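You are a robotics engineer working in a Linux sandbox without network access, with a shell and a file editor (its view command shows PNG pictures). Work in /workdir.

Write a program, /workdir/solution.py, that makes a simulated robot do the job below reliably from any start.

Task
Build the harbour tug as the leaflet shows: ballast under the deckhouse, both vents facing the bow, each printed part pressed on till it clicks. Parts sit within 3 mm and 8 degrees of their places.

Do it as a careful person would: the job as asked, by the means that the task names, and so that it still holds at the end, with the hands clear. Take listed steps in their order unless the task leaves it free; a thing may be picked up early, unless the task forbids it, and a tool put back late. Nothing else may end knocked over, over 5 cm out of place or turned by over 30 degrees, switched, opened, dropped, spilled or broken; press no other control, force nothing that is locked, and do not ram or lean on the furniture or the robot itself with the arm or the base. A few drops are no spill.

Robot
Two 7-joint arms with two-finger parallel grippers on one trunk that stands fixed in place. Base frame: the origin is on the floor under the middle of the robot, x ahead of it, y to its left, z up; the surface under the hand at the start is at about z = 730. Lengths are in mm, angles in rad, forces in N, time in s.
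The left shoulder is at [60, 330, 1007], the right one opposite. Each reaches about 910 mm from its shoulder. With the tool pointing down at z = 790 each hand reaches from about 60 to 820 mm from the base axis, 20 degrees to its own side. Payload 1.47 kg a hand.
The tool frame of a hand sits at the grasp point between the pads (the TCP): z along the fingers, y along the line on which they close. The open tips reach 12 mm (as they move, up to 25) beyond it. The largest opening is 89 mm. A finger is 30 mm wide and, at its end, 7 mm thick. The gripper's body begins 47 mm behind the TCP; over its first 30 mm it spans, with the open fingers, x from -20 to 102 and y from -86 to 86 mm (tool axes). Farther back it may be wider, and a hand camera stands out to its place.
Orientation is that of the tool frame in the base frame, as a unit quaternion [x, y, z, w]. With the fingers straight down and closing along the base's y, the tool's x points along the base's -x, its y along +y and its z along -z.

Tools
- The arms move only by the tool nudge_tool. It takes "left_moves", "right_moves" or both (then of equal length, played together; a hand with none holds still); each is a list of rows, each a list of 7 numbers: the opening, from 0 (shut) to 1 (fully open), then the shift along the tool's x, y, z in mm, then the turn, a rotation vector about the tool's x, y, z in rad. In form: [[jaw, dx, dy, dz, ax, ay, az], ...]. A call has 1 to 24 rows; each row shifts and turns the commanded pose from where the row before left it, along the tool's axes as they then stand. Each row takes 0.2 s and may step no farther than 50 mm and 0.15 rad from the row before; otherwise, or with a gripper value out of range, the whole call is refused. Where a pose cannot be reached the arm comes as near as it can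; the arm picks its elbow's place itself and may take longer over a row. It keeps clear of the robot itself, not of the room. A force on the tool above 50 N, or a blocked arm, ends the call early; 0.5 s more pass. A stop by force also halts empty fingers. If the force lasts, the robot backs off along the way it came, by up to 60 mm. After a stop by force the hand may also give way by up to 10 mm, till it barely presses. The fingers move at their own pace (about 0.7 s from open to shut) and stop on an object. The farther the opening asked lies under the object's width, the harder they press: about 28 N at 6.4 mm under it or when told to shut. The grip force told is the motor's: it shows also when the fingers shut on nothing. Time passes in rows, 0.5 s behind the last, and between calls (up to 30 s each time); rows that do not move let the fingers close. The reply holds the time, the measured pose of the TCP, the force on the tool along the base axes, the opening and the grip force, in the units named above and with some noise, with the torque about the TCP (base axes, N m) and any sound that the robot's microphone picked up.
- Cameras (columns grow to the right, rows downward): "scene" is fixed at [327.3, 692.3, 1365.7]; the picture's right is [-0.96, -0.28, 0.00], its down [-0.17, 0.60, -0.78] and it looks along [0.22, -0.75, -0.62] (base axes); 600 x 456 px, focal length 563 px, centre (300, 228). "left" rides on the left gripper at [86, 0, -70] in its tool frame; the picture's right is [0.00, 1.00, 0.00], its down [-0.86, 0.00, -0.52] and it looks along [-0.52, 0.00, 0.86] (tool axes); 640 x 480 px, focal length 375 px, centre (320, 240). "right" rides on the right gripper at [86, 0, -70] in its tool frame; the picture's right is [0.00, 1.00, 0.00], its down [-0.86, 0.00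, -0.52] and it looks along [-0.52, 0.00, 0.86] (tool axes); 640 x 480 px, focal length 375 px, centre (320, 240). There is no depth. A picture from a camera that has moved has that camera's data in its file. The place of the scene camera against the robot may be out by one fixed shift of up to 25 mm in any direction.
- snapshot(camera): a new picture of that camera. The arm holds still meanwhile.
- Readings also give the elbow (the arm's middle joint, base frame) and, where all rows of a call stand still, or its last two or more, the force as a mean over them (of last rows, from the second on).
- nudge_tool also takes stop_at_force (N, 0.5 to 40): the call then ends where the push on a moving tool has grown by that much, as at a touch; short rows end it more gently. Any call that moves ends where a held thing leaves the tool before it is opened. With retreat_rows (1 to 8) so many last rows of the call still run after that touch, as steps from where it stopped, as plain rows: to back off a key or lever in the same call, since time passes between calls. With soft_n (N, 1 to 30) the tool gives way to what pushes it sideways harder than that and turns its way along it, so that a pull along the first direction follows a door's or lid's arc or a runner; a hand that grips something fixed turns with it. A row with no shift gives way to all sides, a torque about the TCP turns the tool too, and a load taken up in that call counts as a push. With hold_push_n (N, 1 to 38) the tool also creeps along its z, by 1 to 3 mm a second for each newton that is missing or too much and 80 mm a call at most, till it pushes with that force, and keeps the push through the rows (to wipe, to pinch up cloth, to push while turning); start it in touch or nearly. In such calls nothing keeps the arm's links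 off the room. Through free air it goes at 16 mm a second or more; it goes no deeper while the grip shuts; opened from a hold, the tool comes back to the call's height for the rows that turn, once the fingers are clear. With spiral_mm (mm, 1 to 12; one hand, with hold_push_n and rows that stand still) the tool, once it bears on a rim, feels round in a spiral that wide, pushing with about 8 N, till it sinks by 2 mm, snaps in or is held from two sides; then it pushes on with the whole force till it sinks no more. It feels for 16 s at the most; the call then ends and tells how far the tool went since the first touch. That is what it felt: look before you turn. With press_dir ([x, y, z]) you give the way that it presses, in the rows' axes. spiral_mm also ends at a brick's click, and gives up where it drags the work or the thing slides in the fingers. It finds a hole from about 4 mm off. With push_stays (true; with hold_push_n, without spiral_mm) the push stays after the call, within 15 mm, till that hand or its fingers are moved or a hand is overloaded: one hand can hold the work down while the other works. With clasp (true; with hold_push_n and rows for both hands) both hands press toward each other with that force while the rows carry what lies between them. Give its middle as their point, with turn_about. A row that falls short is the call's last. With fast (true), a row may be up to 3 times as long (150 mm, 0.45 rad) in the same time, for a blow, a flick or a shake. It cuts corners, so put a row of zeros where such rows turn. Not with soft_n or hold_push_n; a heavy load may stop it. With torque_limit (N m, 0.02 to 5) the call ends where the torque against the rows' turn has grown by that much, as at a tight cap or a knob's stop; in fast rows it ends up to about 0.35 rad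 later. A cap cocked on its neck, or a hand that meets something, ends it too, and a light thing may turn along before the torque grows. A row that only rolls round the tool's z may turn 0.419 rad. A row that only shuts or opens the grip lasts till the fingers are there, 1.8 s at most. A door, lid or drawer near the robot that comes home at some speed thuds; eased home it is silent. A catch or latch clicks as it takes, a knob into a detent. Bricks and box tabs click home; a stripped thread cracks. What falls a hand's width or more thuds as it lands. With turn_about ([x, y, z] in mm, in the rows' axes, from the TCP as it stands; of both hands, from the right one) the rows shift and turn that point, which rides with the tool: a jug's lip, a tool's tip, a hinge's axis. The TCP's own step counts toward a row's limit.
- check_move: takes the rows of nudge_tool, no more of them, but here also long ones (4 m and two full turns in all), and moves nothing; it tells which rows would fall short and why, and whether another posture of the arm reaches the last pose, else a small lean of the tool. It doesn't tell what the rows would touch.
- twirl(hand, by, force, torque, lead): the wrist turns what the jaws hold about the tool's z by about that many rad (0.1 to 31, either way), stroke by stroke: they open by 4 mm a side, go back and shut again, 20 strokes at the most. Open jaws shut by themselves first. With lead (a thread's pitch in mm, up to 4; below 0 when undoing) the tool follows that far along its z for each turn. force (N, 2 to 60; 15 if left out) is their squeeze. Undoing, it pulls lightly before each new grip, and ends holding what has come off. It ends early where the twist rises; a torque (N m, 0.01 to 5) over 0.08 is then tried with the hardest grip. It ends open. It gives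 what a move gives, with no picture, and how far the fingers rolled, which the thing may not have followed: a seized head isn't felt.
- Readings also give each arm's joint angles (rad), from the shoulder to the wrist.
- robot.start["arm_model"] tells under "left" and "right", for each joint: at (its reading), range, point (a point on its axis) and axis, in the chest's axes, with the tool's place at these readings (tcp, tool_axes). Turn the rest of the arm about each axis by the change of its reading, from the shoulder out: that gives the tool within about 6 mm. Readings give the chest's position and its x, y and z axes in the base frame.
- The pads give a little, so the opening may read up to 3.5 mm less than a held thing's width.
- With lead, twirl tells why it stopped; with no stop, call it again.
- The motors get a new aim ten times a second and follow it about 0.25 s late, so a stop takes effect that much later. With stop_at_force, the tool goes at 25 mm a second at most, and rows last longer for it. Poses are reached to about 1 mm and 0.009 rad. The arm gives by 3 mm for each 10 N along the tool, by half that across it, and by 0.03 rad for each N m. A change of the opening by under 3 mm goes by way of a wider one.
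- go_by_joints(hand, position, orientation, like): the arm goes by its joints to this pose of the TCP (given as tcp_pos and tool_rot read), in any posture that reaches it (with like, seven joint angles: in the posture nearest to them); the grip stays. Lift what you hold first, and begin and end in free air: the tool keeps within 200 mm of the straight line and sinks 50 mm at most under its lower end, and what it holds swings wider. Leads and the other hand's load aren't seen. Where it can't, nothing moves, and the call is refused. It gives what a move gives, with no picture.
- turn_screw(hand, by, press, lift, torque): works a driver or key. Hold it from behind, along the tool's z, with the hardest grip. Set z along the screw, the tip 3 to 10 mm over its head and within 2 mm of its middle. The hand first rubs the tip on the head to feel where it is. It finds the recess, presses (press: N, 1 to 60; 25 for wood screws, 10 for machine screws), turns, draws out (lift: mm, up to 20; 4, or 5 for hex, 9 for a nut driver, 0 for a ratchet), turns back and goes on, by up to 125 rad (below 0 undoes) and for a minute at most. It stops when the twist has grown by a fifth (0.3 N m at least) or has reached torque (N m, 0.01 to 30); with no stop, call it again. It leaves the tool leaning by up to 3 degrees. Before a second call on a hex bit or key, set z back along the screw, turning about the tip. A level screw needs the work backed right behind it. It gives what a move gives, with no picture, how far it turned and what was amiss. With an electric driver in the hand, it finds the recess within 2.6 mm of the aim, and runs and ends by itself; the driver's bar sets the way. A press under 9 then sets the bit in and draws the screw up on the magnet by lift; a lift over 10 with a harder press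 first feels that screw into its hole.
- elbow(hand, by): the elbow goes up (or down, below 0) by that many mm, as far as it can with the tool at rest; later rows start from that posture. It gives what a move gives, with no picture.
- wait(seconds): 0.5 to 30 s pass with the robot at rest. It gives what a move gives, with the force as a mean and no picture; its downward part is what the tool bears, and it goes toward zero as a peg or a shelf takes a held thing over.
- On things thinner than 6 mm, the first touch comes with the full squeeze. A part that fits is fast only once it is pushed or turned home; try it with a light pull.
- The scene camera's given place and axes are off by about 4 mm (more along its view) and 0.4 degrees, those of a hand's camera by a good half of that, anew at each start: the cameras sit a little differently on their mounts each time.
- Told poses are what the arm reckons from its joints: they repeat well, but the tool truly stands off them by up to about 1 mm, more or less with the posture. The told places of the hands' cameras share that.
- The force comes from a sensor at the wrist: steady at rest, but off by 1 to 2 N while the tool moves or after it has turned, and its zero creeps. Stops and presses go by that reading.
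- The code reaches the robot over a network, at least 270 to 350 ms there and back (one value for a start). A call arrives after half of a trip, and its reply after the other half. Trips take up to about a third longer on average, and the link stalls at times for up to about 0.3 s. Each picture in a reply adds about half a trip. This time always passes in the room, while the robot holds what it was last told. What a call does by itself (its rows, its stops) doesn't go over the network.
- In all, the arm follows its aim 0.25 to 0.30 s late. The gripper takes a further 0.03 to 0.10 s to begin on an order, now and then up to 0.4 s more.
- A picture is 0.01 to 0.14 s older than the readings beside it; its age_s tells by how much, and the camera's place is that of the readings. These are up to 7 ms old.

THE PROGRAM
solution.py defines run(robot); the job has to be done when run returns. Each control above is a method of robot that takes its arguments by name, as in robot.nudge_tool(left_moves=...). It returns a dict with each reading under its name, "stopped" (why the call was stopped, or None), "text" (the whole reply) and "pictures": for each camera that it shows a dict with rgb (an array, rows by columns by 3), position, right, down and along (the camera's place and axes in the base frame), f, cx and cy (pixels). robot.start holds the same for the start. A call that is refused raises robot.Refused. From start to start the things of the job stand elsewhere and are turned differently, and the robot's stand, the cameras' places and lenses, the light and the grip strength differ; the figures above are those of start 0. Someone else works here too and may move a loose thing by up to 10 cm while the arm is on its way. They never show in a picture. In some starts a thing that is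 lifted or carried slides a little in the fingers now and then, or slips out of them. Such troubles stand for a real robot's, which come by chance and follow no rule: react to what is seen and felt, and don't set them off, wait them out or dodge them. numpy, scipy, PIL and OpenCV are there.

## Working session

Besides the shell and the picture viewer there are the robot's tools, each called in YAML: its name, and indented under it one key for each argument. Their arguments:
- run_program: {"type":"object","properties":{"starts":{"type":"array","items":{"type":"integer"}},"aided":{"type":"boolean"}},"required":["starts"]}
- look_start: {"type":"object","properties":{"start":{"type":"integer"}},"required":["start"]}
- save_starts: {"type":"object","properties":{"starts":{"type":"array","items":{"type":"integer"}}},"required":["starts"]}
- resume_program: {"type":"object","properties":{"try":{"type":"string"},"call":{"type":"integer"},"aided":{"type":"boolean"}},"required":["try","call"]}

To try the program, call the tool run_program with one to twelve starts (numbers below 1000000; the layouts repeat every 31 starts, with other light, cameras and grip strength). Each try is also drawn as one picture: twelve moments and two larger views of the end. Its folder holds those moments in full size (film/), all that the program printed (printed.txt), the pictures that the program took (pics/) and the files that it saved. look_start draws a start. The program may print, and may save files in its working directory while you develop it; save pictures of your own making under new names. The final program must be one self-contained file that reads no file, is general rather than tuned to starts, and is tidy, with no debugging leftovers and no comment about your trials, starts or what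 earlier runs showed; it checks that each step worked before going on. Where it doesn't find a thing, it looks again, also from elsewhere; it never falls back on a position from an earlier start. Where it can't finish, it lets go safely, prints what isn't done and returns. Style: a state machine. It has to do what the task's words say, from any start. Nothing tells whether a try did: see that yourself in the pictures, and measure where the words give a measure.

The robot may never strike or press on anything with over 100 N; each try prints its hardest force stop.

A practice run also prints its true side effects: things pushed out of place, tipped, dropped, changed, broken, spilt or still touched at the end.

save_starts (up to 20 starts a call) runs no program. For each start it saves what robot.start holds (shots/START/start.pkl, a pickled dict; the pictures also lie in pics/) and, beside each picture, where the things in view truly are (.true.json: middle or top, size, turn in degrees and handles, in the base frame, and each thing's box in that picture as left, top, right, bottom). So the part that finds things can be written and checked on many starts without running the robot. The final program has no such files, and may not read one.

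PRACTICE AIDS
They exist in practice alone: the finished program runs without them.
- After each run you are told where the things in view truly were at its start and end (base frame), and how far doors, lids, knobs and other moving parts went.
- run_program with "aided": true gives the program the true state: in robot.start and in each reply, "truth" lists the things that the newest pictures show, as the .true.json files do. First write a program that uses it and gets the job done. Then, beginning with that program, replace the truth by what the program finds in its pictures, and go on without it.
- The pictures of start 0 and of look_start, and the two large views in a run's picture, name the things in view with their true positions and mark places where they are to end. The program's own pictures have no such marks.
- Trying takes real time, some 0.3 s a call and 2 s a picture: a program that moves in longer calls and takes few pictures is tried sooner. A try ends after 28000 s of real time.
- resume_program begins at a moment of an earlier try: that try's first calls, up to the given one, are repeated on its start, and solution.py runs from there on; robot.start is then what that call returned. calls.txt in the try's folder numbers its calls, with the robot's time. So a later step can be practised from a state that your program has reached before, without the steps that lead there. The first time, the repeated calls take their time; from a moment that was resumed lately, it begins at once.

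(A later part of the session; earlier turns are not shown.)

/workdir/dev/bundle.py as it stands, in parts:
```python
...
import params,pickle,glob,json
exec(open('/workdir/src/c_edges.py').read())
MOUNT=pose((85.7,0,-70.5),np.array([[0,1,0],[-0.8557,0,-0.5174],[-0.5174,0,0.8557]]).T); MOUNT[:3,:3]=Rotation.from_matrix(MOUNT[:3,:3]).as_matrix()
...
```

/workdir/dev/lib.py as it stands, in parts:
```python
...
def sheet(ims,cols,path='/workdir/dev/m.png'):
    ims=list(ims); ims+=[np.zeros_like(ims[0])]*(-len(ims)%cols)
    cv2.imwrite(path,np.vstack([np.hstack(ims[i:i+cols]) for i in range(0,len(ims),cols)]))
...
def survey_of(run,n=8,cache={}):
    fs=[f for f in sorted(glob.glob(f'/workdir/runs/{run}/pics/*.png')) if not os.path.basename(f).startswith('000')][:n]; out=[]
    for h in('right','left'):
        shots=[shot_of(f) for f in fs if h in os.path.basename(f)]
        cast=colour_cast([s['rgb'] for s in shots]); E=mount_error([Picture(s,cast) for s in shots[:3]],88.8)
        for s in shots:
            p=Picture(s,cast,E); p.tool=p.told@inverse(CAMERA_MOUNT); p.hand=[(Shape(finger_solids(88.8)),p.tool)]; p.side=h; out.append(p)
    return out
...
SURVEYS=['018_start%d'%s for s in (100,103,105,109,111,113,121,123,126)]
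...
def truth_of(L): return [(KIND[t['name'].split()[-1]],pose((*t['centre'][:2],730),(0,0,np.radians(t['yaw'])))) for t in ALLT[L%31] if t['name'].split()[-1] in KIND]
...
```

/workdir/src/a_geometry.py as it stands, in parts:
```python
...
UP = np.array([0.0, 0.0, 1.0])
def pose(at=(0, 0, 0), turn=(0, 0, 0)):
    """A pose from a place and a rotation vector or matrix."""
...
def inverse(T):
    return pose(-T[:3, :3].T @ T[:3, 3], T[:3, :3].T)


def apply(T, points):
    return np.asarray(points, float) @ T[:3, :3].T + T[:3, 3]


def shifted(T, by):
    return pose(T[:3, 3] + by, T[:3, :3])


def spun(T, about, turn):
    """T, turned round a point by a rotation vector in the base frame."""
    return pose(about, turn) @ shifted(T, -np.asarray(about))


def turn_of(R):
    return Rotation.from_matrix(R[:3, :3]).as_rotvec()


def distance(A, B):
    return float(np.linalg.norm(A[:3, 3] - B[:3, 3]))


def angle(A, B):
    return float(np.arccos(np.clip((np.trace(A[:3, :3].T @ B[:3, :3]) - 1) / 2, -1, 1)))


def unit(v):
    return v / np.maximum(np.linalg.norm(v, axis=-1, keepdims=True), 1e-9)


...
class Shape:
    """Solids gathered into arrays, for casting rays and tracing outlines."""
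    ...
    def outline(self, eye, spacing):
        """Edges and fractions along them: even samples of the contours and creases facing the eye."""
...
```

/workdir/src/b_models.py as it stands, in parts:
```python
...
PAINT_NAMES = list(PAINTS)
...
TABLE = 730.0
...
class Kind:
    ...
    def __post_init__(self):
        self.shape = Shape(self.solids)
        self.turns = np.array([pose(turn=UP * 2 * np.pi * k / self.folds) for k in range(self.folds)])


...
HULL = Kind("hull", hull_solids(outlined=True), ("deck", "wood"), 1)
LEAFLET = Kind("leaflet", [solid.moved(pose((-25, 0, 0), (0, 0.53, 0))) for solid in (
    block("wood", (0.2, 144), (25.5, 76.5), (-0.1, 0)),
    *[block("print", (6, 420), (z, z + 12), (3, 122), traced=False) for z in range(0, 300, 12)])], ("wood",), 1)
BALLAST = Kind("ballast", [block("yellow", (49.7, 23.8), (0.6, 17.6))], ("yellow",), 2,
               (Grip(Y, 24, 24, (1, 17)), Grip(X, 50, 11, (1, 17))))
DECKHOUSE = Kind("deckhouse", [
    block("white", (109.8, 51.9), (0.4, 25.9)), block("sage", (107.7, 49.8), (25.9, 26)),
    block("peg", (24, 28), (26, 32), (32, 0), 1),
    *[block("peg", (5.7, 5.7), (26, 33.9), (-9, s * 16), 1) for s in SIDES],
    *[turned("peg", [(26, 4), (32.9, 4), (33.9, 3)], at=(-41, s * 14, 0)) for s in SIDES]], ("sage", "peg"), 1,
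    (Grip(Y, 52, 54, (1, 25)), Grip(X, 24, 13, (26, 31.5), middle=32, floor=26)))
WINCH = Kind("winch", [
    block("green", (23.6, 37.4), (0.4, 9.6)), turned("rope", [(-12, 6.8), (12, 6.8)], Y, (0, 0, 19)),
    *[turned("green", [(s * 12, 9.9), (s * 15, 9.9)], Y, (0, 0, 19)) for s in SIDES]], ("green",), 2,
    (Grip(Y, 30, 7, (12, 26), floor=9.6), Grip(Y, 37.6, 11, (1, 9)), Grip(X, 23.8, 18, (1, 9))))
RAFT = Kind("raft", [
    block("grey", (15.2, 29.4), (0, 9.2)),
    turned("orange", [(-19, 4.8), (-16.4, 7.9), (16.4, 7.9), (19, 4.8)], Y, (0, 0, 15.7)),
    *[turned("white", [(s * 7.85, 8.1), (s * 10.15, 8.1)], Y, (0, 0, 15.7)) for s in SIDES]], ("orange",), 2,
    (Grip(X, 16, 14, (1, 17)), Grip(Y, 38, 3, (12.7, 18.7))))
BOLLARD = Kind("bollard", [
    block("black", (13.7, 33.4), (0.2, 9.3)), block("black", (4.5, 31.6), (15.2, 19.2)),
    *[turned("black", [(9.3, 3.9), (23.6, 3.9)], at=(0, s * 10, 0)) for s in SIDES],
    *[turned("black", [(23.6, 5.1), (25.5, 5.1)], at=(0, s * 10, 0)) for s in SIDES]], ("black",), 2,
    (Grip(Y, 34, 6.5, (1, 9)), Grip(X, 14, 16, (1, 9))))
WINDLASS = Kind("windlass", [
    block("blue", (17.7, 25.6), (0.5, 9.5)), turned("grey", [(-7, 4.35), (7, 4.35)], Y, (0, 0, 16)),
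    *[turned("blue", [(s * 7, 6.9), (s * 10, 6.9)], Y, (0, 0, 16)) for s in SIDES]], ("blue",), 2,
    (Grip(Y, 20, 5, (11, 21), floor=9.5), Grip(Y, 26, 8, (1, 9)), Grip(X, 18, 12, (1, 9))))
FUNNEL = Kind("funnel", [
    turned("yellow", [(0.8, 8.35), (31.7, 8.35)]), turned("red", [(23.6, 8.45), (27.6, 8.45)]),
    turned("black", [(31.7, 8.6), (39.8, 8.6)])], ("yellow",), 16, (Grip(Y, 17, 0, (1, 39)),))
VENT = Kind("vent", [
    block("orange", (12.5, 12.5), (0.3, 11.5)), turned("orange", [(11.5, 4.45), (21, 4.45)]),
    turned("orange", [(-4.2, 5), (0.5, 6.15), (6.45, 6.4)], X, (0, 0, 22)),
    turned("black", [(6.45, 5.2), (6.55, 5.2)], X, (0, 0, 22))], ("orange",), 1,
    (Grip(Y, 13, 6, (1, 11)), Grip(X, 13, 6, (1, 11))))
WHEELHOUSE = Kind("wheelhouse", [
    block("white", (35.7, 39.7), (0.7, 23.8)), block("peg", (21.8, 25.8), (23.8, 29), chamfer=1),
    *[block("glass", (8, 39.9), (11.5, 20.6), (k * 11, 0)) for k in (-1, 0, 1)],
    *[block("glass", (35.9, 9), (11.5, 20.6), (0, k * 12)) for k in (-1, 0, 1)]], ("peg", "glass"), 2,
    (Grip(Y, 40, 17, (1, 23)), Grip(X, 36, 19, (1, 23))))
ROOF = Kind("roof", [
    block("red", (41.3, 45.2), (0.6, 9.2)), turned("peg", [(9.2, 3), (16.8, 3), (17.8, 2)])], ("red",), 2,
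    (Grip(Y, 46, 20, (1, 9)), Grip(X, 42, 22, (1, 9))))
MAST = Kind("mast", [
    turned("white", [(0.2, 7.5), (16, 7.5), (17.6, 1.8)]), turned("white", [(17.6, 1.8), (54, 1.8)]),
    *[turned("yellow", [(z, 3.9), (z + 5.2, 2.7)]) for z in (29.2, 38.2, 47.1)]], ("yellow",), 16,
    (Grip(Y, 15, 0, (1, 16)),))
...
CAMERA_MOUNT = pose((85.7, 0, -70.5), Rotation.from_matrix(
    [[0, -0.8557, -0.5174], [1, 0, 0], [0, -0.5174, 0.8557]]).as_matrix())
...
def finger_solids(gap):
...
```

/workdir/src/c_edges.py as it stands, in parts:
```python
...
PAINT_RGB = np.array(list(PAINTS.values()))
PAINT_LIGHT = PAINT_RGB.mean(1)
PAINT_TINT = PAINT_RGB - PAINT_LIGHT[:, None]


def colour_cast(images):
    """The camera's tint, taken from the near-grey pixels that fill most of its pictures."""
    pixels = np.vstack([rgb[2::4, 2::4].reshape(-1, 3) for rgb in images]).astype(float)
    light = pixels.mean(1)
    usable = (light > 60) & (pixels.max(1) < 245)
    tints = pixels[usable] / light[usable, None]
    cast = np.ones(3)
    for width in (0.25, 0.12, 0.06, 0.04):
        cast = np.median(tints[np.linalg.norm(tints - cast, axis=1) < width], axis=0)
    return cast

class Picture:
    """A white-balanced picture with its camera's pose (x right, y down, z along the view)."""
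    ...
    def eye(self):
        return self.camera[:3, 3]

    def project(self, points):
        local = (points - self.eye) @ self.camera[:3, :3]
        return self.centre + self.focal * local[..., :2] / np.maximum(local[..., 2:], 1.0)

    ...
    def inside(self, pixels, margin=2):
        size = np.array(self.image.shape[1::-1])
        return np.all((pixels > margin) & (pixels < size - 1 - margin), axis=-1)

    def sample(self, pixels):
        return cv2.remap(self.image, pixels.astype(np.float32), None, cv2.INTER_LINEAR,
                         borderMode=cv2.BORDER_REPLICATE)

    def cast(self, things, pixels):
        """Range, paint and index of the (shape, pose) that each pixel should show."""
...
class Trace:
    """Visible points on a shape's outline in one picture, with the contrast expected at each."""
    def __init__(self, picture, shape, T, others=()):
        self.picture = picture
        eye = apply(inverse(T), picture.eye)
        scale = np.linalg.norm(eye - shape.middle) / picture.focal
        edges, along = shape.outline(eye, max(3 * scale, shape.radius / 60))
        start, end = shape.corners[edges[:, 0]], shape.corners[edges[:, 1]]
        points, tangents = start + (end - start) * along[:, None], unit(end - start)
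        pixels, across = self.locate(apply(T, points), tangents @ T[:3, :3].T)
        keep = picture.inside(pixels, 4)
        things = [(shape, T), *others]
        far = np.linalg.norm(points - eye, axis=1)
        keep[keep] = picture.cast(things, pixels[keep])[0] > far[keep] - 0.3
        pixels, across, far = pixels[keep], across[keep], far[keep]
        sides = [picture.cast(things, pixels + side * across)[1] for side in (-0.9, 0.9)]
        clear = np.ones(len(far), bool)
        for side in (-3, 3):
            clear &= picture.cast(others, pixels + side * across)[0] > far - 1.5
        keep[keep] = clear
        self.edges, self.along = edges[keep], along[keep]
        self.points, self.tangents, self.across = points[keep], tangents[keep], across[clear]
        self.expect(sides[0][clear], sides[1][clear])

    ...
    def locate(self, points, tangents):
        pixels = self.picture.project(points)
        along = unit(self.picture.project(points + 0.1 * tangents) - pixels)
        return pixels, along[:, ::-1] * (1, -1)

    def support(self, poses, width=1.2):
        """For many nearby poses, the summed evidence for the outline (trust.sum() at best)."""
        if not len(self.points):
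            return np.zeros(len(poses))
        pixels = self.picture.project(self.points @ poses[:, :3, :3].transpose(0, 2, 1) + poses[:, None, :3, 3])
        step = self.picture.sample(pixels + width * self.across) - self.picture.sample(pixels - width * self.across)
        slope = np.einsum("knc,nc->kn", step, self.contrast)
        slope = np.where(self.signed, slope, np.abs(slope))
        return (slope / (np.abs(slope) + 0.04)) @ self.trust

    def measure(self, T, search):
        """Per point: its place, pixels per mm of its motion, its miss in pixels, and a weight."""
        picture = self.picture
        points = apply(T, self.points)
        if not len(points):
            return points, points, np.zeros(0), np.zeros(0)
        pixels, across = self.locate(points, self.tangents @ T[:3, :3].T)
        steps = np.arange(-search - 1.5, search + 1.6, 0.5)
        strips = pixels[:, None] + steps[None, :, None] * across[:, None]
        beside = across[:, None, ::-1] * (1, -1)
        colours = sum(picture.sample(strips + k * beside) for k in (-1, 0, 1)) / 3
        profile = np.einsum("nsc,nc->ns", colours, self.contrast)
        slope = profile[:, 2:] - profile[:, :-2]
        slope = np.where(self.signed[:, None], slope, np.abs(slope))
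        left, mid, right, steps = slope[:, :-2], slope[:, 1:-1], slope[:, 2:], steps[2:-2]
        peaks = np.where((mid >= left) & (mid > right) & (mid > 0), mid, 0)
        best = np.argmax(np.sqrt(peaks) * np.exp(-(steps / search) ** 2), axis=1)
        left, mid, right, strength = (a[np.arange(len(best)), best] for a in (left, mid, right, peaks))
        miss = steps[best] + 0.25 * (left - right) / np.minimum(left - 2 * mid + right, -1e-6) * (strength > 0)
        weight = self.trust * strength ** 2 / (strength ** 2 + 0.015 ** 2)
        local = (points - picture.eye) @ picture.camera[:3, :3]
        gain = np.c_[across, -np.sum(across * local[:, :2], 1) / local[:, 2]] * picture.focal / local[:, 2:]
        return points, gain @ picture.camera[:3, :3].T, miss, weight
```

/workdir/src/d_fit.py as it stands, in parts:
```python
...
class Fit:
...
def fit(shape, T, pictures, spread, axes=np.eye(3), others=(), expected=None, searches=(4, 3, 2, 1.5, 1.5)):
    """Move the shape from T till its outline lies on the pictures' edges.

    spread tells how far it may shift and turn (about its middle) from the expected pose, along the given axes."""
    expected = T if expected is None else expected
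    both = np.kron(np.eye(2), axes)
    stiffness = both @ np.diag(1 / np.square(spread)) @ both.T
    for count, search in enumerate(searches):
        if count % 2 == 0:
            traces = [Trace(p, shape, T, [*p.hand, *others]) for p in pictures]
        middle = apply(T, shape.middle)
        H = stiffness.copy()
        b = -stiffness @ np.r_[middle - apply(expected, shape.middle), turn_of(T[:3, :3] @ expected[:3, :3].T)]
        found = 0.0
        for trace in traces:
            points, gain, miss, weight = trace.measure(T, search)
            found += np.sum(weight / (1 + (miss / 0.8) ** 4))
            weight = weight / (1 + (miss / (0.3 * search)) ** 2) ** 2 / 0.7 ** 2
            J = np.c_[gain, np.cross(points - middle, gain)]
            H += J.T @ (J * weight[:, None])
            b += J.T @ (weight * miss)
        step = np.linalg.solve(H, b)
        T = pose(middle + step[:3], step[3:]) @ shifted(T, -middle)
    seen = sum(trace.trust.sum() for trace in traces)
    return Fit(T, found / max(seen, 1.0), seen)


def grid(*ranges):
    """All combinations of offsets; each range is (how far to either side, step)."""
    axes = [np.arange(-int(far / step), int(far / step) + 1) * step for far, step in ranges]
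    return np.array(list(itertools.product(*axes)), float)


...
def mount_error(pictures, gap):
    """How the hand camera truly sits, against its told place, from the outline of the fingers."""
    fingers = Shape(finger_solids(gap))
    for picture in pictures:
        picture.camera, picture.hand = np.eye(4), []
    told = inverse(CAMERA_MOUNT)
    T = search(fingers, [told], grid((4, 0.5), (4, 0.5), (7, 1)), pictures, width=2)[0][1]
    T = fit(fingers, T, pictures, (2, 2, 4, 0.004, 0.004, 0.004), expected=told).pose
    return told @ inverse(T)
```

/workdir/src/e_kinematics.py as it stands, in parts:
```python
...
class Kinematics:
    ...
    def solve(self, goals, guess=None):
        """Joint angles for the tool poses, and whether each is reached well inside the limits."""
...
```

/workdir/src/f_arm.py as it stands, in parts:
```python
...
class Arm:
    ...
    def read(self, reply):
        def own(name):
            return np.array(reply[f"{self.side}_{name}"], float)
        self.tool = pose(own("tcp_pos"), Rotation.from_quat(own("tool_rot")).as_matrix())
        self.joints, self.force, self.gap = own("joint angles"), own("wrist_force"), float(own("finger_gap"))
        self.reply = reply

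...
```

```bash
cd /workdir; python - <<'E'
s=open('src/c_edges.py').read()
s=s.replace('''PAINT_TINT = PAINT_RGB - PAINT_LIGHT[:, None]
''','''PAINT_TINT = PAINT_RGB - PAINT_LIGHT[:, None]


def likeness(colours, paint):
    """How much the colours look like the paint (an index, or one for each), from 0 to 1."""
    light = colours.mean(-1) + 0.01
    tint = (colours - light[..., None] + 0.01) / light[..., None]
    wanted = (PAINT_TINT / PAINT_LIGHT[:, None]).astype(np.float32)[paint]
    strength = np.linalg.norm(wanted, axis=-1) + 1e-6
    share = np.clip(np.sum(tint * wanted, -1) / strength ** 2, 0.7, 1.15)
    miss = np.linalg.norm(tint - share[..., None] * wanted, axis=-1) / (0.03 + 0.13 * strength + 0.006 / light)
    return np.exp(-0.5 * miss ** 2 - 0.5 * (np.log(light / PAINT_LIGHT[paint]) / 0.8) ** 4)
''')
s=s.replace('''        scale = np.linalg.norm(eye - shape.middle) / picture.focal
        edges, along = shape.outline(eye, max(3 * scale, shape.radius / 60))''','''        self.scale = np.linalg.norm(eye - shape.middle) / picture.focal
        edges, along = shape.outline(eye, max(3 * self.scale, shape.radius / 60))''')
a=s.index('    def support('); b=s.index('    def measure(')
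s=s[:a]+'''    def support(self, poses, slack):
        """For many nearby poses, the summed evidence for the outline within slack mm (trust.sum() at best)."""
        if not len(self.points):
            return np.zeros(len(poses))
        stride = 1 + len(self.points) // 150
        points, across, contrast, signed, trust = (
            a[::stride] for a in (self.points, self.across, self.contrast, self.signed, self.trust))
        pixels = self.picture.project(points @ poses[:, :3, :3].transpose(0, 2, 1) + poses[:, None, :3, 3])
        aside = across * max(1.3, slack / self.scale)
        step = self.picture.sample(pixels + aside) - self.picture.sample(pixels - aside)
        slope = np.einsum("knc,nc->kn", step, contrast)
        slope = np.where(signed, slope, np.abs(slope))
        return (slope / (np.abs(slope) + 0.04)) @ trust * stride

'''+s[b:]
open('src/c_edges.py','w').write(s)
s=open('src/d_fit.py').read()
s=s.replace("        T = pose(middle + step[:3], step[3:]) @ shifted(T, -middle)","        T = shifted(spun(T, middle, step[3:]), step[:3])")
open('src/d_fit.py','w').write(s[:s.index('def grid(')])
s=open('src/b_models.py').read()
s=s.replace('''        self.shape = Shape(self.solids)
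''','''        self.shape = Shape(self.solids)
        self.marked = Shape([solid for solid in self.solids if solid.paint in self.marks])
''')
open('src/b_models.py','w').write(s)
E
cat >> src/d_fit.py <<'E'
def search(shape, guesses, pictures, reach, step, axes=np.eye(3), others=()):
    """Try each guess on a grid of shifts and turns as far as reach. Gives each one's best pose, the best first."""
    counts = np.round(np.divide(reach, np.repeat([step, step / shape.radius], 3))).astype(int)
    grid = np.array(list(itertools.product(*[
        np.arange(-count, count + 1) * far / max(count, 1) for far, count in zip(reach, counts)])))
    turns = Rotation.from_rotvec(grid[:, 3:] @ axes.T).as_matrix()
    results = []
    for T in guesses:
        middle = apply(T, shape.middle)
        poses = np.tile(T, (len(grid), 1, 1))
        poses[:, :3, :3] = turns @ T[:3, :3]
        poses[:, :3, 3] = middle + grid[:, :3] @ axes.T + turns @ (T[:3, 3] - middle)
        traces = [Trace(p, shape, T, [*p.hand, *others]) for p in pictures]
        evidence = sum(t.support(poses, 0.6 * step) for t in traces) / (10 + sum(t.trust.sum() for t in traces))
        results.append((evidence.max(), poses[evidence.argmax()]))
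    return [T for _, T in sorted(results, key=lambda result: -result[0])]


def colour_match(shape, T, picture, others):
    """How well the picture shows the shape's paints where they should be."""
    corners = picture.project(apply(T, shape.corners)).clip(0, picture.image.shape[1::-1])
    pixels = np.stack(np.meshgrid(*np.linspace(corners.min(0), corners.max(0), 30).T), -1).reshape(-1, 2)
    _, paint, owner = picture.cast([(shape, T), *picture.hand, *others], pixels)
    own = (owner == 0) & picture.inside(pixels)
    if not own.any():
        return 0.0
    match = likeness(picture.sample(pixels[None, own])[0], paint[own])
    return float(np.average(match, weights=np.bincount(paint[own])[paint[own]] ** -0.5))


def judge(shape, T, pictures, others):
    """A pose's score by edges and colours, with some slack for each picture's own errors."""
    slack = (1.5, 1.5, 1.5, 0.003, 0.003, 0.003)
    fits = [fit(shape, T, [p], slack, others=others, searches=(3, 1.5)) for p in pictures]
    seen = sum(f.seen for f in fits)
    score = sum(f.seen * f.score * colour_match(shape, f.pose, p, others) for f, p in zip(fits, pictures))
    return Fit(T, score / (seen + 5), seen)


def settle(shape, guesses, pictures, reach, spread, axes=np.eye(3), others=(), keep=3):
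    """The best pose near any of the guesses: searched coarsely, searched finely, fitted and judged."""
    coarse, fine = max(shape.radius / 12, 1.5), max(shape.radius / 50, 0.8)
    within = np.minimum(reach, np.repeat([coarse, coarse / shape.radius], 3))
    poses = search(shape, guesses, pictures, reach, coarse, axes, others)[:2 * keep]
    poses = search(shape, poses, pictures, within, fine, axes, others)[:keep]
    poses = [fit(shape, T, pictures, spread, axes, others).pose for T in poses]
    return max((judge(shape, T, pictures, others) for T in poses), key=lambda f: f.score)


def mount_error(pictures, gap):
    """How the hand camera truly sits, against its told place, from the outline of the fingers."""
    fingers = Shape(finger_solids(gap))
    for picture in pictures:
        picture.camera, picture.hand = np.eye(4), []
    told = inverse(CAMERA_MOUNT)
    T = search(fingers, [told], pictures, (4.5, 4.5, 8, 0, 0, 0), 0.7)[0]
    T = fit(fingers, T, pictures, (2, 2, 4, 0.004, 0.004, 0.004), expected=told).pose
    return told @ inverse(T)


# ----------------------------------------------------------------------------
# Finding things on the bench
# ----------------------------------------------------------------------------

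CORNER, CELL = np.array([200.0, -750.0]), 2.0
CELLS = CORNER + CELL * np.indices((450, 750)).transpose(1, 2, 0)       # the bench in plan
STANDING = (3, 3, 0.7, 0.003, 0.003, 0.15)      # spreads of a fit
LYING = (3, 3, 3, 0.15, 0.15, 0.15)


def plan_view(picture, values, height):
    """A map over the picture, laid onto the level plane at that height; and where the picture covers it."""
    pixels = picture.project(np.dstack([CELLS, np.full(CELLS.shape[:2], height)])).astype(np.float32)
    covered = picture.inside(pixels)
    return cv2.remap(values.astype(np.float32), pixels, None, cv2.INTER_LINEAR) * covered, covered


def tell_tale(kind, picture, others):
    """How much each pixel looks like the kind's marks, unless a known thing explains that."""
    def marked(colours):
        return np.max([likeness(colours, PAINT_NAMES.index(mark)) for mark in kind.marks], axis=0)

    image = cv2.GaussianBlur(picture.image, (0, 0), 0.8)
    marks = np.maximum(marked(image) - likeness(image, PAINT_NAMES.index("ground")), 0)
    lit = 3 * np.argwhere(marks[::3, ::3] > 0.1)
    paint = picture.cast([*picture.hand, *others], lit[:, ::-1])[1]
    alike = (marked(PAINT_RGB) > 0.15) | np.isin(PAINT_NAMES, ("hand", "print"))
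    explained = np.zeros(marks.shape, np.uint8)
    explained[tuple(lit[alike[paint] & (paint >= 0)].T)] = 1
    return marks * (cv2.dilate(explained, np.ones((11, 11))) == 0)


def sightings(kind, pictures, maps, height):
    """Places at that height where the kind's marks gather, the strongest first."""
    views = [plan_view(p, m, height) for p, m in zip(pictures, maps)]
    glow = sum(v for v, _ in views) / np.maximum(sum(c for _, c in views), 1)
    glow = cv2.GaussianBlur(glow, (0, 0), 0.35 * kind.marked.radius / CELL)
    peaks = (glow == cv2.dilate(glow, np.ones((9, 9)))) & (glow > 0.01)
    return [np.r_[at, height] for at in CELLS[peaks][np.argsort(-glow[peaks])]]


def best_views(at, radius, pictures, others):
    """Up to three pictures that show most of the room round a place."""
    points = at + 0.5 * radius * np.array([(x, y, 0) for x in (-1, 0, 1) for y in (-1, 0, 1)])

    def share(picture):
        pixels = picture.project(points)
        hidden = picture.cast([*picture.hand, *others], pixels)[0] < np.linalg.norm(points - picture.eye, axis=1) - 20
        return np.mean(picture.inside(pixels) & ~hidden)

    return sorted((p for p in pictures if share(p) > 0.3), key=share, reverse=True)[:3]


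def attitudes(kind, ups):
    """Distinct poses on the table at the origin, each with one of the part's directions ups pointing up."""
    poses = []
    for up, yaw in itertools.product(ups, np.arange(12) * np.pi / 6):
        T = pose(turn=UP * yaw) @ pose(turn=Rotation.align_vectors([UP], [up])[0].as_matrix())
        if all(angle(T @ S, other) > 0.3 for other in poses for S in kind.turns):
            poses.append(shifted(T, UP * (TABLE - apply(T, kind.shape.corners)[:, 2].min())))
    return poses


def detect(kind, pictures, others, ups=(UP,), lift=0.0, tries=5):
    """The best fit for the kind where its marks are seen, on the table or lift above it."""
    poses = [shifted(T, UP * lift) for T in attitudes(kind, ups)]
    middles = [apply(T, kind.marked.middle) for T in poses]
    maps = [tell_tale(kind, p, others) for p in pictures]
    standing = len(ups) == 1 and not lift
    far = 0.3 * kind.marked.radius + 6
    reach = (far, far, 0 if standing else 3, 0, 0, 0.26)
    best = Fit(None, 0.0, 0.0)
    for at in sightings(kind, pictures, maps, np.mean(middles, 0)[2])[:tries]:
        views = best_views(at, kind.marked.radius, pictures, others)
        if views:
            guesses = [shifted(T, (at - middle) * (1, 1, 0)) for T, middle in zip(poses, middles)]
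            found = settle(kind.shape, guesses, views, reach, STANDING if standing else LYING, others=others)
            LOG.append(found)
            best = max(best, found, key=lambda f: f.score)
    return best


E
cat > dev/t8.py <<'E'
from lib import *
import lib
lib.LOG=LOG=[]
ORDER=[HULL,LEAFLET,DECKHOUSE,BALLAST,ROOF,RAFT,WHEELHOUSE,WINCH,WINDLASS,BOLLARD,FUNNEL,FUNNEL,VENT,VENT,MAST]
for run in [SURVEYS[int(a)] for a in sys.argv[1:]]:
    ps=survey_of(run); th=truth_of(int(run[9:])); known=[]; t0=time.time(); out=[]
    for k in ORDER:
        LOG.clear(); t1=time.time(); f=detect(k,ps,known,tries=4)
        if f.pose is None: out.append(k.name+' NONE'); continue
        known.append((k.shape,f.pose))
        err=lambda P:min([(np.linalg.norm(P[:2,3]-T[:2,3]),min(angle(P@S,T) for S in k.turns)) for a,T in th if a is k] or [(np.linalg.norm(P[:2,3]-f.pose[:2,3]),0)])
        e=err(f.pose); false=[g.score for g in LOG if err(g.pose)[0]>8]
        out.append(f"{k.name[:6]} {f.score:.2f}#{[g is f for g in LOG].index(True)}({max(false+[0]):.2f})"+(f' BAD{e[0]:.0f},{e[1]:.2f}' if e[0]>5 or e[1]>.21 else '')+(str(f.pose[:2,3].round()) if k is LEAFLET else ''))
    print(run[9:],round(time.time()-t0),' '.join(out),flush=True)
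E
cd dev; export OMP_NUM_THREADS=1 OPENBLAS_NUM_THREADS=1; (python t8.py 0 1 2 3 & python t8.py 4 5 6 7 8; wait)
```

```text
100 45 hull 0.46#0(0.42) leafle 0.27#1(0.27)[295. 719.] deckho 0.80#2(0.10) ballas 0.46#0(0.33) roof 0.73#0(0.05) raft 0.50#0(0.09) wheelh 0.09#1(0.09) BAD807,0.27 winch 0.20#2(0.20) BAD692,0.67 windla 0.14#3(0.14) BAD755,1.07 bollar 0.26#1(0.26) BAD587,0.65 funnel 0.05#1(0.05) BAD485,0.02 funnel 0.09#1(0.09) BAD509,0.08 vent 0.64#0(0.19) vent 0.61#0(0.19) mast 0.07#3(0.07) BAD804,0.15
111 48 hull 0.46#0(0.01) leafle 0.42#0(0.17)[298. 503.] deckho 0.72#2(0.09) ballas 0.65#0(0.29) roof 0.64#0(0.11) raft 0.49#0(0.06) wheelh 0.09#0(0.09) BAD931,0.93 winch 0.34#1(0.34) BAD677,0.37 windla 0.13#2(0.13) BAD763,0.00 bollar 0.62#1(0.18) funnel 0.05#3(0.05) BAD503,0.07 funnel 0.05#2(0.05) BAD559,0.07 vent 0.62#0(0.15) vent 0.53#0(0.15) mast 0.05#2(0.05) BAD402,0.11
103 44 hull 0.46#1(0.20) leafle 0.45#3(0.20)[ 222. -425.] deckho 0.70#3(0.09) ballas 0.62#0(0.36) roof 0.72#0(0.05) raft 0.42#0(0.06) wheelh 0.07#2(0.07) BAD795,1.37 winch 0.12#0(0.12) BAD392,0.55 windla 0.62#2(0.13) bollar 0.64#2(0.25) funnel 0.08#2(0.08) BAD484,0.02 funnel 0.09#3(0.09) BAD493,0.14 vent 0.59#0(0.19) vent 0.58#0(0.19) mast 0.07#1(0.07) BAD404,0.05
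113 46 hull 0.28#3(0.28) BAD15,0.01 leafle 0.34#3(0.16)[ 754. -623.] deckho 0.69#1(0.05) ballas 0.50#0(0.35) roof 0.65#0(0.05) raft 0.48#0(0.07) wheelh 0.09#2(0.09) BAD880,0.44 winch 0.17#3(0.17) BAD725,0.53 windla 0.12#0(0.12) BAD931,0.80 bollar 0.61#2(0.21) funnel 0.08#0(0.08) BAD366,0.09 funnel 0.07#1(0.07) BAD433,0.04 vent 0.57#0(0.10) vent 0.10#0(0.10) BAD290,2.94 mast 0.06#0(0.06) BAD346,0.05
105 44 hull 0.46#3(0.46) BAD669,0.16 leafle 0.28#2(0.26)[295. 717.] deckho 0.76#2(0.09) ballas 0.77#0(0.33) roof 0.75#0(0.05) raft 0.42#0(0.08) wheelh 0.06#3(0.06) BAD731,1.40 winch 0.17#2(0.17) BAD881,1.25 windla 0.67#3(0.11) bollar 0.23#1(0.23) BAD566,0.91 funnel 0.09#3(0.09) BAD197,0.12 funnel 0.07#2(0.07) BAD239,0.16 vent 0.61#0(0.20) vent 0.55#0(0.20) mast 0.07#1(0.07) BAD529,0.06
121 43 hull 0.42#0(0.38) leafle 0.47#3(0.34)[ 221. -455.] deckho 0.69#2(0.09) ballas 0.58#1(0.37) roof 0.76#0(0.13) raft 0.44#0(0.08) wheelh 0.13#3(0.13) BAD845,0.54 winch 0.13#2(0.13) BAD1030,0.74 windla 0.11#0(0.11) BAD818,0.56 bollar 0.58#2(0.21) funnel 0.10#2(0.10) BAD245,0.05 funnel 0.09#1(0.09) BAD201,0.16 vent 0.77#0(0.21) vent 0.60#0(0.21) mast 0.06#0(0.06) BAD248,0.15
109 49 hull 0.49#1(0.35) leafle 0.42#3(0.41)[ 221. -425.] deckho 0.59#2(0.10) ballas 0.65#0(0.37) roof 0.75#0(0.09) raft 0.40#0(0.08) wheelh 0.11#1(0.11) BAD792,0.80 winch 0.10#3(0.10) BAD986,0.34 windla 0.49#3(0.10) bollar 0.61#3(0.17) funnel 0.05#0(0.05) BAD364,0.13 funnel 0.04#0(0.04) BAD396,0.03 vent 0.44#1(0.25) vent 0.39#0(0.25) BAD1,2.99 mast 0.13#3(0.13) BAD663,0.11
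123 45 hull 0.22#2(0.19) leafle 0.26#3(0.20)[ 754. -626.] deckho 0.12#1(0.12) BAD14,3.10 ballas 0.54#0(0.30) roof 0.68#0(0.04) raft 0.22#0(0.08) wheelh 0.09#2(0.09) BAD894,0.86 winch 0.18#2(0.18) BAD549,0.36 windla 0.11#1(0.11) BAD882,1.04 bollar 0.64#1(0.21) funnel 0.08#2(0.08) BAD336,0.18 funnel 0.06#0(0.06) BAD268,0.04 vent 0.43#0(0.15) BAD1,1.78 vent 0.34#0(0.15) BAD2,0.33 mast 0.12#3(0.12) BAD356,0.07
126 46 hull 0.26#3(0.26) BAD19,0.01 leafle 0.43#3(0.20)[ 753. -563.] deckho 0.71#1(0.11) ballas 0.78#0(0.34) roof 0.73#0(0.04) raft 0.48#0(0.06) wheelh 0.10#2(0.10) BAD735,1.51 winch 0.13#2(0.13) BAD410,1.05 windla 0.68#3(0.15) bollar 0.65#2(0.14) funnel 0.06#0(0.06) BAD385,0.05 funnel 0.05#2(0.05) BAD425,0.01 vent 0.68#1(0.22) vent 0.59#0(0.22) mast 0.07#3(0.07) BAD549,0.15
```

```bash
cd /workdir/dev; cat > t9.py <<'E'
from lib import *
for run in SURVEYS:
  ps=survey_of(run); th=truth_of(int(run[9:]))
  for side in('right','left'):
    pics=[p for p in ps if p.side==side]; E0=inverse(pics[0].told)@pics[0].camera; E=E0.copy(); F=Shape(finger_solids(88.8))
    for srch in (7,6,5,4,3,2,2,1.5):
        H=np.diag(1/np.array([3,3,5,.01,.01,.01])**2); b=-H@np.r_[E[:3,3],turn_of(E)]; fo=0; se=0
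        for p in pics:
            p.camera=p.told@E
            for sh,T,oth,ww in [(k.shape,T,p.hand,.2) for k,T in th]+[(F,p.tool,[],1)]:
                tr=Trace(p,sh,T,oth); X,j,r,w=tr.measure(T,srch if ww<1 else 2)
                if ww<1: fo+=np.sum(w/(1+(r/.8)**4)); se+=tr.trust.sum()
                w=w*ww/(1+(r/(.3*srch))**2)**2/.49; Rc=p.camera[:3,:3]; J=np.c_[-j@Rc,-np.cross(X-p.eye,j)@Rc]
                H+=J.T@(J*w[:,None]); b+=J.T@(w*r)
        d=np.linalg.solve(H,b); E=E@pose(d[:3],d[3:])
    print(run,side,E0[:3,3],turn_of(E0)*1000,'->',E[:3,3],turn_of(E)*1000,round(fo/se,2))
E
python t9.py
```

```text
018_start100 right [-1.35  1.13 -0.31] [-0.27 -2.47  0.11] -> [-1.75  0.84 -0.2 ] [-3.17  0.49 -0.66] 0.67
018_start100 left [-0.1  -1.16 -0.25] [1.83 1.16 3.17] -> [-0.31 -1.22 -0.23] [1.2  3.14 3.67] 0.66
018_start103 right [-1.37  0.32  3.7 ] [2.2  1.82 1.37] -> [-1.64  0.11  3.79] [0.13 4.07 1.2 ] 0.64
018_start103 left [-1.1   0.37 -3.5 ] [1.24 0.24 0.68] -> [-1.03  0.38 -3.56] [ 1.22 -0.55  0.31] 0.59
018_start105 right [ 0.38 -0.02 -0.63] [ 1.08 -0.5  -0.06] -> [ 0.38  0.1  -0.69] [ 2.31 -0.48 -0.2 ] 0.57
018_start105 left [ 3.75 -1.24  0.61] [ 2.79  0.89 -1.74] -> [ 3.55 -1.22  0.61] [ 3.26  2.19 -2.73] 0.62
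018_start109 right [ 1.9  -0.53 -1.56] [-1.04 -2.02 -5.45] -> [ 1.76 -0.52 -1.59] [-1.02 -1.14 -6.06] 0.69
018_start109 left [-0.72  0.67 -0.47] [ 0.62  1.05 -1.1 ] -> [-0.41  0.29 -0.32] [-3.12 -1.38 -1.04] 0.58
018_start111 right [ 1.49  0.74 -6.12] [ 1.09 -1.54  0.49] -> [ 1.45  0.75 -6.13] [ 1.25 -1.2   0.65] 0.57
018_start111 left [ 0.96 -0.91  6.54] [ 3.29 -0.31  0.65] -> [ 1.24 -0.93  6.57] [ 3.25 -2.52  1.15] 0.64
018_start113 right [ 0.6   0.49 -2.17] [ 0.01 -2.02 -0.57] -> [ 0.76  0.58 -2.22] [ 0.88 -2.96  0.26] 0.56
018_start113 left [ 0.71  2.78 -0.74] [1.76 0.69 0.55] -> [ 0.67  2.51 -0.64] [-0.81  1.15  0.82] 0.6
018_start121 right [-1.22 -0.7  -4.58] [-0.3   0.75  0.56] -> [-1.29 -0.74 -4.58] [-0.65  1.67  1.36] 0.64
018_start121 left [-1.92 -1.57  0.21] [ 1.53 -0.51  0.87] -> [-1.61 -1.6   0.2 ] [ 1.45 -2.58  2.06] 0.62
018_start123 right [-1.47  0.84  2.91] [ 0.29 -1.09 -2.51] -> [-2.12  0.58  3.02] [-2.49  3.58 -4.38] 0.32
018_start123 left [ 0.09  1.58 -2.38] [0.91 2.15 4.83] -> [ 0.41  1.6  -2.4 ] [ 1.26 -0.01  5.96] 0.57
018_start126 right [-0.69 -1.04  1.29] [ 1.54 -1.11 -0.14] -> [-0.72 -1.16  1.34] [ 0.22 -1.2  -0.82] 0.71
018_start126 left [ 0.52  0.83 -3.24] [-0.94  0.76  2.37] -> [ 0.46  0.67 -3.17] [-2.29  0.77  1.21] 0.67
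```

```bash
cd /workdir/dev; cat ../runs/018*/pics/*.json | grep -o '"f": [0-9.]*' | sort | uniq -c; cat > t9.py <<'E'
from lib import *
def project(self,points):
    local=(points-self.eye)@self.camera[:3,:3]; u=local[...,:2]/np.maximum(local[...,2:],1.0)
    return self.centre+self.focal*u*(1+self.k[0]+self.k[1]*np.minimum(np.sum(u*u,-1,keepdims=True),1.5))
def rays(self,pixels):
    d=(pixels-self.centre)/self.focal; u=d
    for _ in range(3): u=d/(1+self.k[0]+self.k[1]*np.sum(u*u,-1,keepdims=True))
    return unit(np.concatenate([u,np.ones_like(u[...,:1])],-1))@self.camera[:3,:3].T
Picture.project=project; Picture.rays=rays; Picture.k=np.zeros(2)
for run in [SURVEYS[int(a)] for a in sys.argv[1:]]:
  ps=survey_of(run); th=truth_of(int(run[9:]))
  for side in('right','left'):
    pics=[p for p in ps if p.side==side]; E0=inverse(pics[0].told)@pics[0].camera; E=E0.copy(); F=Shape(finger_solids(88.8)); k=np.zeros(2)
    for srch in (7,6,5,4,4,3,3,2,2,1.5):
        H=np.diag(1/np.array([3,3,5,.01,.01,.01,.02,.05])**2); b=-H@np.r_[E[:3,3],turn_of(E),k]; fo=0; se=0
        for p in pics:
            p.camera=p.told@E; p.k=k
            for sh,T,oth,ww in [(q.shape,T,p.hand,.2) for q,T in th]+[(F,p.tool,[],1)]:
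                tr=Trace(p,sh,T,oth); X,j,r,w=tr.measure(T,srch if ww<1 else 3)
                if not len(r): continue
                if ww<1: fo+=np.sum(w/(1+(r/.8)**4)); se+=tr.trust.sum()
                px,ac=tr.locate(X,tr.tangents@T[:3,:3].T); d=px-p.centre; ra=np.sum(d*ac,1)
                w=w*ww/(1+(r/(.3*srch))**2)**2/.49; Rc=p.camera[:3,:3]; J=np.c_[-j@Rc,-np.cross(X-p.eye,j)@Rc,ra,ra*np.sum(d*d,1)/p.focal**2]
                H+=J.T@(J*w[:,None]); b+=J.T@(w*r)
        d=np.linalg.solve(H,b); E=E@pose(d[:3],d[3:6]); k=k+d[6:]
    print(run,side,E0[:3,3],turn_of(E0)*1000,'->',E[:3,3],turn_of(E)*1000,'f,k1 %',k*100,round(fo/se,2),flush=True)
E
(python t9.py 0 1 2 3 & python t9.py 4 5 6 7 8; wait) | sort
```

```text
     90 "f": 374.8
      1 "f": 490.7
      1 "f": 504.2
      1 "f": 506.3
      1 "f": 532.0
      1 "f": 535.3
      1 "f": 541.9
      1 "f": 555.3
      1 "f": 607.6
      1 "f": 626.4
018_start100 left [-0.1  -1.16 -0.25] [1.83 1.16 3.17] -> [-0.31 -1.26 -0.09] [1.02 3.12 3.52] f,k1 % [-0.18  0.2 ] 0.65
018_start100 right [-1.35  1.13 -0.31] [-0.27 -2.47  0.11] -> [-1.79  0.77  0.12] [-3.5   0.81 -0.65] f,k1 % [-0.36  0.3 ] 0.68
018_start103 left [-1.1   0.37 -3.5 ] [1.24 0.24 0.68] -> [-1.02  0.38 -3.51] [ 1.2  -0.63  0.31] f,k1 % [-0.04  0.01] 0.59
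018_start103 right [-1.37  0.32  3.7 ] [2.2  1.82 1.37] -> [-1.65  0.07  3.92] [-0.05  4.14  1.14] f,k1 % [-0.2   0.27] 0.64
018_start105 left [ 3.75 -1.24  0.61] [ 2.79  0.89 -1.74] -> [ 3.46 -1.14  0.21] [ 3.95  2.79 -2.83] f,k1 % [0.27 0.2 ] 0.66
018_start105 right [ 0.38 -0.02 -0.63] [ 1.08 -0.5  -0.06] -> [ 0.32  0.06 -0.43] [ 1.93 -0.09 -0.31] f,k1 % [-0.18 -0.13] 0.58
018_start109 left [-0.72  0.67 -0.47] [ 0.62  1.05 -1.1 ] -> [-0.41  0.29 -0.36] [-3.13 -1.39 -1.03] f,k1 % [ 0.06 -0.05] 0.58
018_start109 right [ 1.9  -0.53 -1.56] [-1.04 -2.02 -5.45] -> [ 1.73 -0.55 -1.38] [-1.2  -0.89 -6.08] f,k1 % [-0.18 -0.  ] 0.69
018_start111 left [ 0.96 -0.91  6.54] [ 3.29 -0.31  0.65] -> [ 1.2  -0.91  6.25] [ 3.58 -2.21  1.15] f,k1 % [0.16 0.38] 0.67
018_start111 right [ 1.49  0.74 -6.12] [ 1.09 -1.54  0.49] -> [ 1.36  0.66 -5.67] [ 0.83 -0.55  0.63] f,k1 % [-0.48  0.41] 0.6
018_start113 left [ 0.71  2.78 -0.74] [1.76 0.69 0.55] -> [ 0.75  2.52 -0.35] [-0.57  0.61  1.12] f,k1 % [-0.29  0.09] 0.6
018_start113 right [ 0.6   0.49 -2.17] [ 0.01 -2.02 -0.57] -> [ 0.7   0.41 -1.43] [-0.38 -2.38  0.55] f,k1 % [-0.66  0.01] 0.63
018_start121 left [-1.92 -1.57  0.21] [ 1.53 -0.51  0.87] -> [-1.57 -1.58  0.24] [ 1.41 -2.83  2.27] f,k1 % [ 0.05 -0.25] 0.63
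018_start121 right [-1.22 -0.7  -4.58] [-0.3   0.75  0.56] -> [-1.33 -0.84 -4.12] [-1.26  1.93  1.22] f,k1 % [-0.43  0.24] 0.66
018_start123 left [ 0.09  1.58 -2.38] [0.91 2.15 4.83] -> [ 0.45  1.6  -2.37] [ 1.13 -0.29  6.04] f,k1 % [ 0.02 -0.16] 0.57
018_start123 right [-1.47  0.84  2.91] [ 0.29 -1.09 -2.51] -> [-1.95  0.54  1.69] [-3.45  2.04 -4.77] f,k1 % [1.2  0.28] 0.49
018_start126 left [ 0.52  0.83 -3.24] [-0.94  0.76  2.37] -> [ 0.44  0.67 -3.27] [-2.31  0.9   1.18] f,k1 % [0.01 0.27] 0.68
018_start126 right [-0.69 -1.04  1.29] [ 1.54 -1.11 -0.14] -> [-0.81 -1.23  1.72] [-0.19 -0.48 -0.95] f,k1 % [-0.35  0.07] 0.72
```

```bash
cd /workdir; python - <<'E'
s=open('src/d_fit.py').read()
a=s.index('def judge('); b=s.index('def settle(')
s=s[:a]+'''def judge(shape, T, pictures, others):
    """A pose's score by edges and colours, with some slack for each picture's own errors."""
    score = seen = 0.0
    for picture in pictures:
        slack = distance(picture.camera, T) / 100
        near = search(shape, [T], [picture], (slack, slack, 0, 0, 0, 0), slack / 3, others=others)[0]
        own = fit(shape, near, [picture], (slack, slack, slack, 0.005, 0.005, 0.01), others=others, searches=(3, 1.5))
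        score += own.seen * own.score * colour_match(shape, own.pose, picture, others)
        seen += own.seen
    return Fit(T, score / (seen + 5), seen)


'''+s[b:]
s=s.replace('''def tell_tale(kind''','''def foreign_ground(pictures):
    """The cells that are not of our bench: beyond its edges, on a neighbour's mat, or never seen."""
    plain = np.zeros(CELLS.shape[:2], bool)
    for picture in pictures:
        grey = likeness(cv2.GaussianBlur(picture.image, (0, 0), 1.5), PAINT_NAMES.index("ground"))
        plain |= plan_view(picture, grey * (picture.image.mean(2) > 0.35), TABLE)[0] > 0.5
    regions = cv2.connectedComponents(cv2.erode(plain.astype(np.uint8), np.ones((3, 3))))[1]
    bench = regions == 1 + np.bincount(regions.ravel())[1:].argmax()
    return cv2.morphologyEx((~bench).astype(np.uint8), cv2.MORPH_OPEN, np.ones((75, 75))) > 0


def tell_tale(kind''')
s=s.replace("def sightings(kind, pictures, maps, height):","def sightings(kind, pictures, maps, height, foreign):")
s=s.replace("    glow = cv2.GaussianBlur(glow, (0, 0)","    glow = cv2.GaussianBlur(glow * ~foreign, (0, 0)")
s=s.replace("def detect(kind, pictures, others, ups","def detect(kind, pictures, others, foreign, ups").replace("np.mean(middles, 0)[2])[:tries]","np.mean(middles, 0)[2], foreign)[:tries]")
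s=s.replace("            best = max(best, found, key=lambda f: f.score)\n","            best = max(best, found, key=lambda f: f.score)\n")
open('src/d_fit.py','w').write(s)
E
cd dev; cat > t10.py <<'E'
from lib import *
ims=[]
for run in SURVEYS[1:]:
    ps=survey_of(run); F=foreign_ground(ps)
    v=[plan_view(p,p.image[...,c],730) for p in ps for c in range(3)]
    im=np.dstack([np.max([v[3*i+c][0] for i in range(8)],0) for c in (2,1,0)]); im=(im.clip(0,1)*230).astype(np.uint8)
    im[F]=im[F]//2+np.array([0,0,100],np.uint8); ims.append(cv2.resize(im[::-1,::-1],None,fx=.8,fy=.8))
sheet(ims,3)
E
python t10.py; sed -i 's/known=\[\];/known=[]; F=foreign_ground(ps);/; s/detect(k,ps,known,/detect(k,ps,known,F,/' t8.py;  export OMP_NUM_THREADS=1 OPENBLAS_NUM_THREADS=1; (python t8.py 0 1 2 3 & python t8.py 4 5 6 7 8; wait)
```

```text
111 60 hull 0.49#0(0.39) leafle 0.49#1(0.40)[ 844. -130.] deckho 0.72#0(0.12) ballas 0.69#0(0.09) roof 0.63#0(0.03) raft 0.50#0(0.08) wheelh 0.45#0(0.08) winch 0.59#1(0.06) windla 0.48#0(0.06) bollar 0.62#0(0.06) funnel 0.48#0(0.03) funnel 0.43#3(0.03) vent 0.65#0(0.02) vent 0.53#0(0.02) mast 0.15#3(0.15) BAD617,0.13
100 64 hull 0.52#0(0.42) leafle 0.43#2(0.14)[845. -28.] deckho 0.73#0(0.39) ballas 0.48#0(0.14) roof 0.72#0(0.03) raft 0.51#0(0.09) wheelh 0.68#0(0.20) winch 0.72#0(0.01) windla 0.60#0(0.10) bollar 0.69#0(0.23) funnel 0.53#3(0.03) funnel 0.44#3(0.03) vent 0.65#0(0.02) vent 0.62#0(0.02) mast 0.58#1(0.10)
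103 56 hull 0.45#0(0.36) leafle 0.50#2(0.43)[842. -76.] deckho 0.68#0(0.29) ballas 0.63#0(0.13) roof 0.71#0(0.03) raft 0.42#0(0.07) wheelh 0.61#0(0.12) winch 0.56#0(0.00) windla 0.65#0(0.05) bollar 0.64#0(0.09) funnel 0.46#1(0.03) funnel 0.03#1(0.03) BAD454,0.19 vent 0.59#0(0.02) vent 0.58#0(0.02) mast 0.60#0(0.11)
113 63 hull 0.31#1(0.31) BAD15,0.01 leafle 0.33#1(0.23)[286.  27.] deckho 0.69#0(0.04) ballas 0.57#0(0.06) roof 0.65#0(0.07) raft 0.49#0(0.07) wheelh 0.11#3(0.11) BAD276,0.09 winch 0.64#0(0.16) windla 0.55#0(0.03) bollar 0.66#0(0.08) funnel 0.41#1(0.07) funnel 0.41#2(0.07) vent 0.64#0(0.07) vent 0.53#0(0.07) BAD2,1.64 mast 0.12#2(0.12) BAD377,0.11
121 59 hull 0.43#0(0.38) leafle 0.53#2(0.48)[843. -71.] deckho 0.70#0(0.12) ballas 0.64#0(0.13) roof 0.76#0(0.03) raft 0.43#0(0.08) wheelh 0.65#0(0.09) winch 0.53#0(0.07) windla 0.67#0(0.08) bollar 0.57#0(0.08) funnel 0.58#1(0.02) funnel 0.02#2(0.02) BAD262,0.03 vent 0.78#0(0.02) vent 0.59#0(0.02) mast 0.51#0(0.10)
105 67 hull 0.46#1(0.46) BAD669,0.16 leafle 0.48#3(0.24)[833.   3.] deckho 0.76#0(0.08) ballas 0.78#0(0.14) roof 0.75#0(0.03) raft 0.43#0(0.06) wheelh 0.55#0(0.10) winch 0.61#0(0.14) windla 0.65#0(0.09) bollar 0.75#0(0.06) funnel 0.03#3(0.03) BAD456,0.13 funnel 0.55#3(0.02) vent 0.57#0(0.04) vent 0.56#0(0.07) mast 0.05#2(0.05) BAD638,0.16
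123 57 hull 0.27#0(0.07) leafle 0.46#3(0.36)[ 287. -204.] deckho 0.18#0(0.18) BAD15,3.11 ballas 0.60#0(0.04) roof 0.70#0(0.05) raft 0.25#0(0.07) wheelh 0.56#0(0.11) winch 0.64#0(0.08) windla 0.53#0(0.08) bollar 0.65#0(0.08) funnel 0.46#3(0.02) funnel 0.42#1(0.02) vent 0.50#0(0.05) BAD1,1.46 vent 0.42#0(0.05) BAD2,0.33 mast 0.12#2(0.12) BAD452,0.12
109 60 hull 0.42#0(0.40) leafle 0.58#2(0.43)[839.   7.] deckho 0.61#0(0.15) ballas 0.57#0(0.20) roof 0.75#0(0.03) raft 0.42#0(0.07) wheelh 0.64#0(0.17) winch 0.63#0(0.10) windla 0.61#0(0.10) bollar 0.59#0(0.09) funnel 0.52#3(0.02) funnel 0.48#2(0.02) vent 0.48#1(0.03) vent 0.46#0(0.03) BAD1,2.99 mast 0.15#0(0.15) BAD662,0.05
126 60 hull 0.33#2(0.33) BAD10,0.00 leafle 0.28#1(0.16)[287.  64.] deckho 0.72#0(0.10) ballas 0.79#0(0.16) roof 0.73#0(0.04) raft 0.48#0(0.08) wheelh 0.67#0(0.12) winch 0.60#1(0.03) windla 0.68#0(0.05) bollar 0.66#0(0.12) funnel 0.54#3(0.09) funnel 0.09#2(0.09) BAD240,0.04 vent 0.68#1(0.09) vent 0.60#0(0.09) mast 0.15#3(0.15) BAD339,0.03
```

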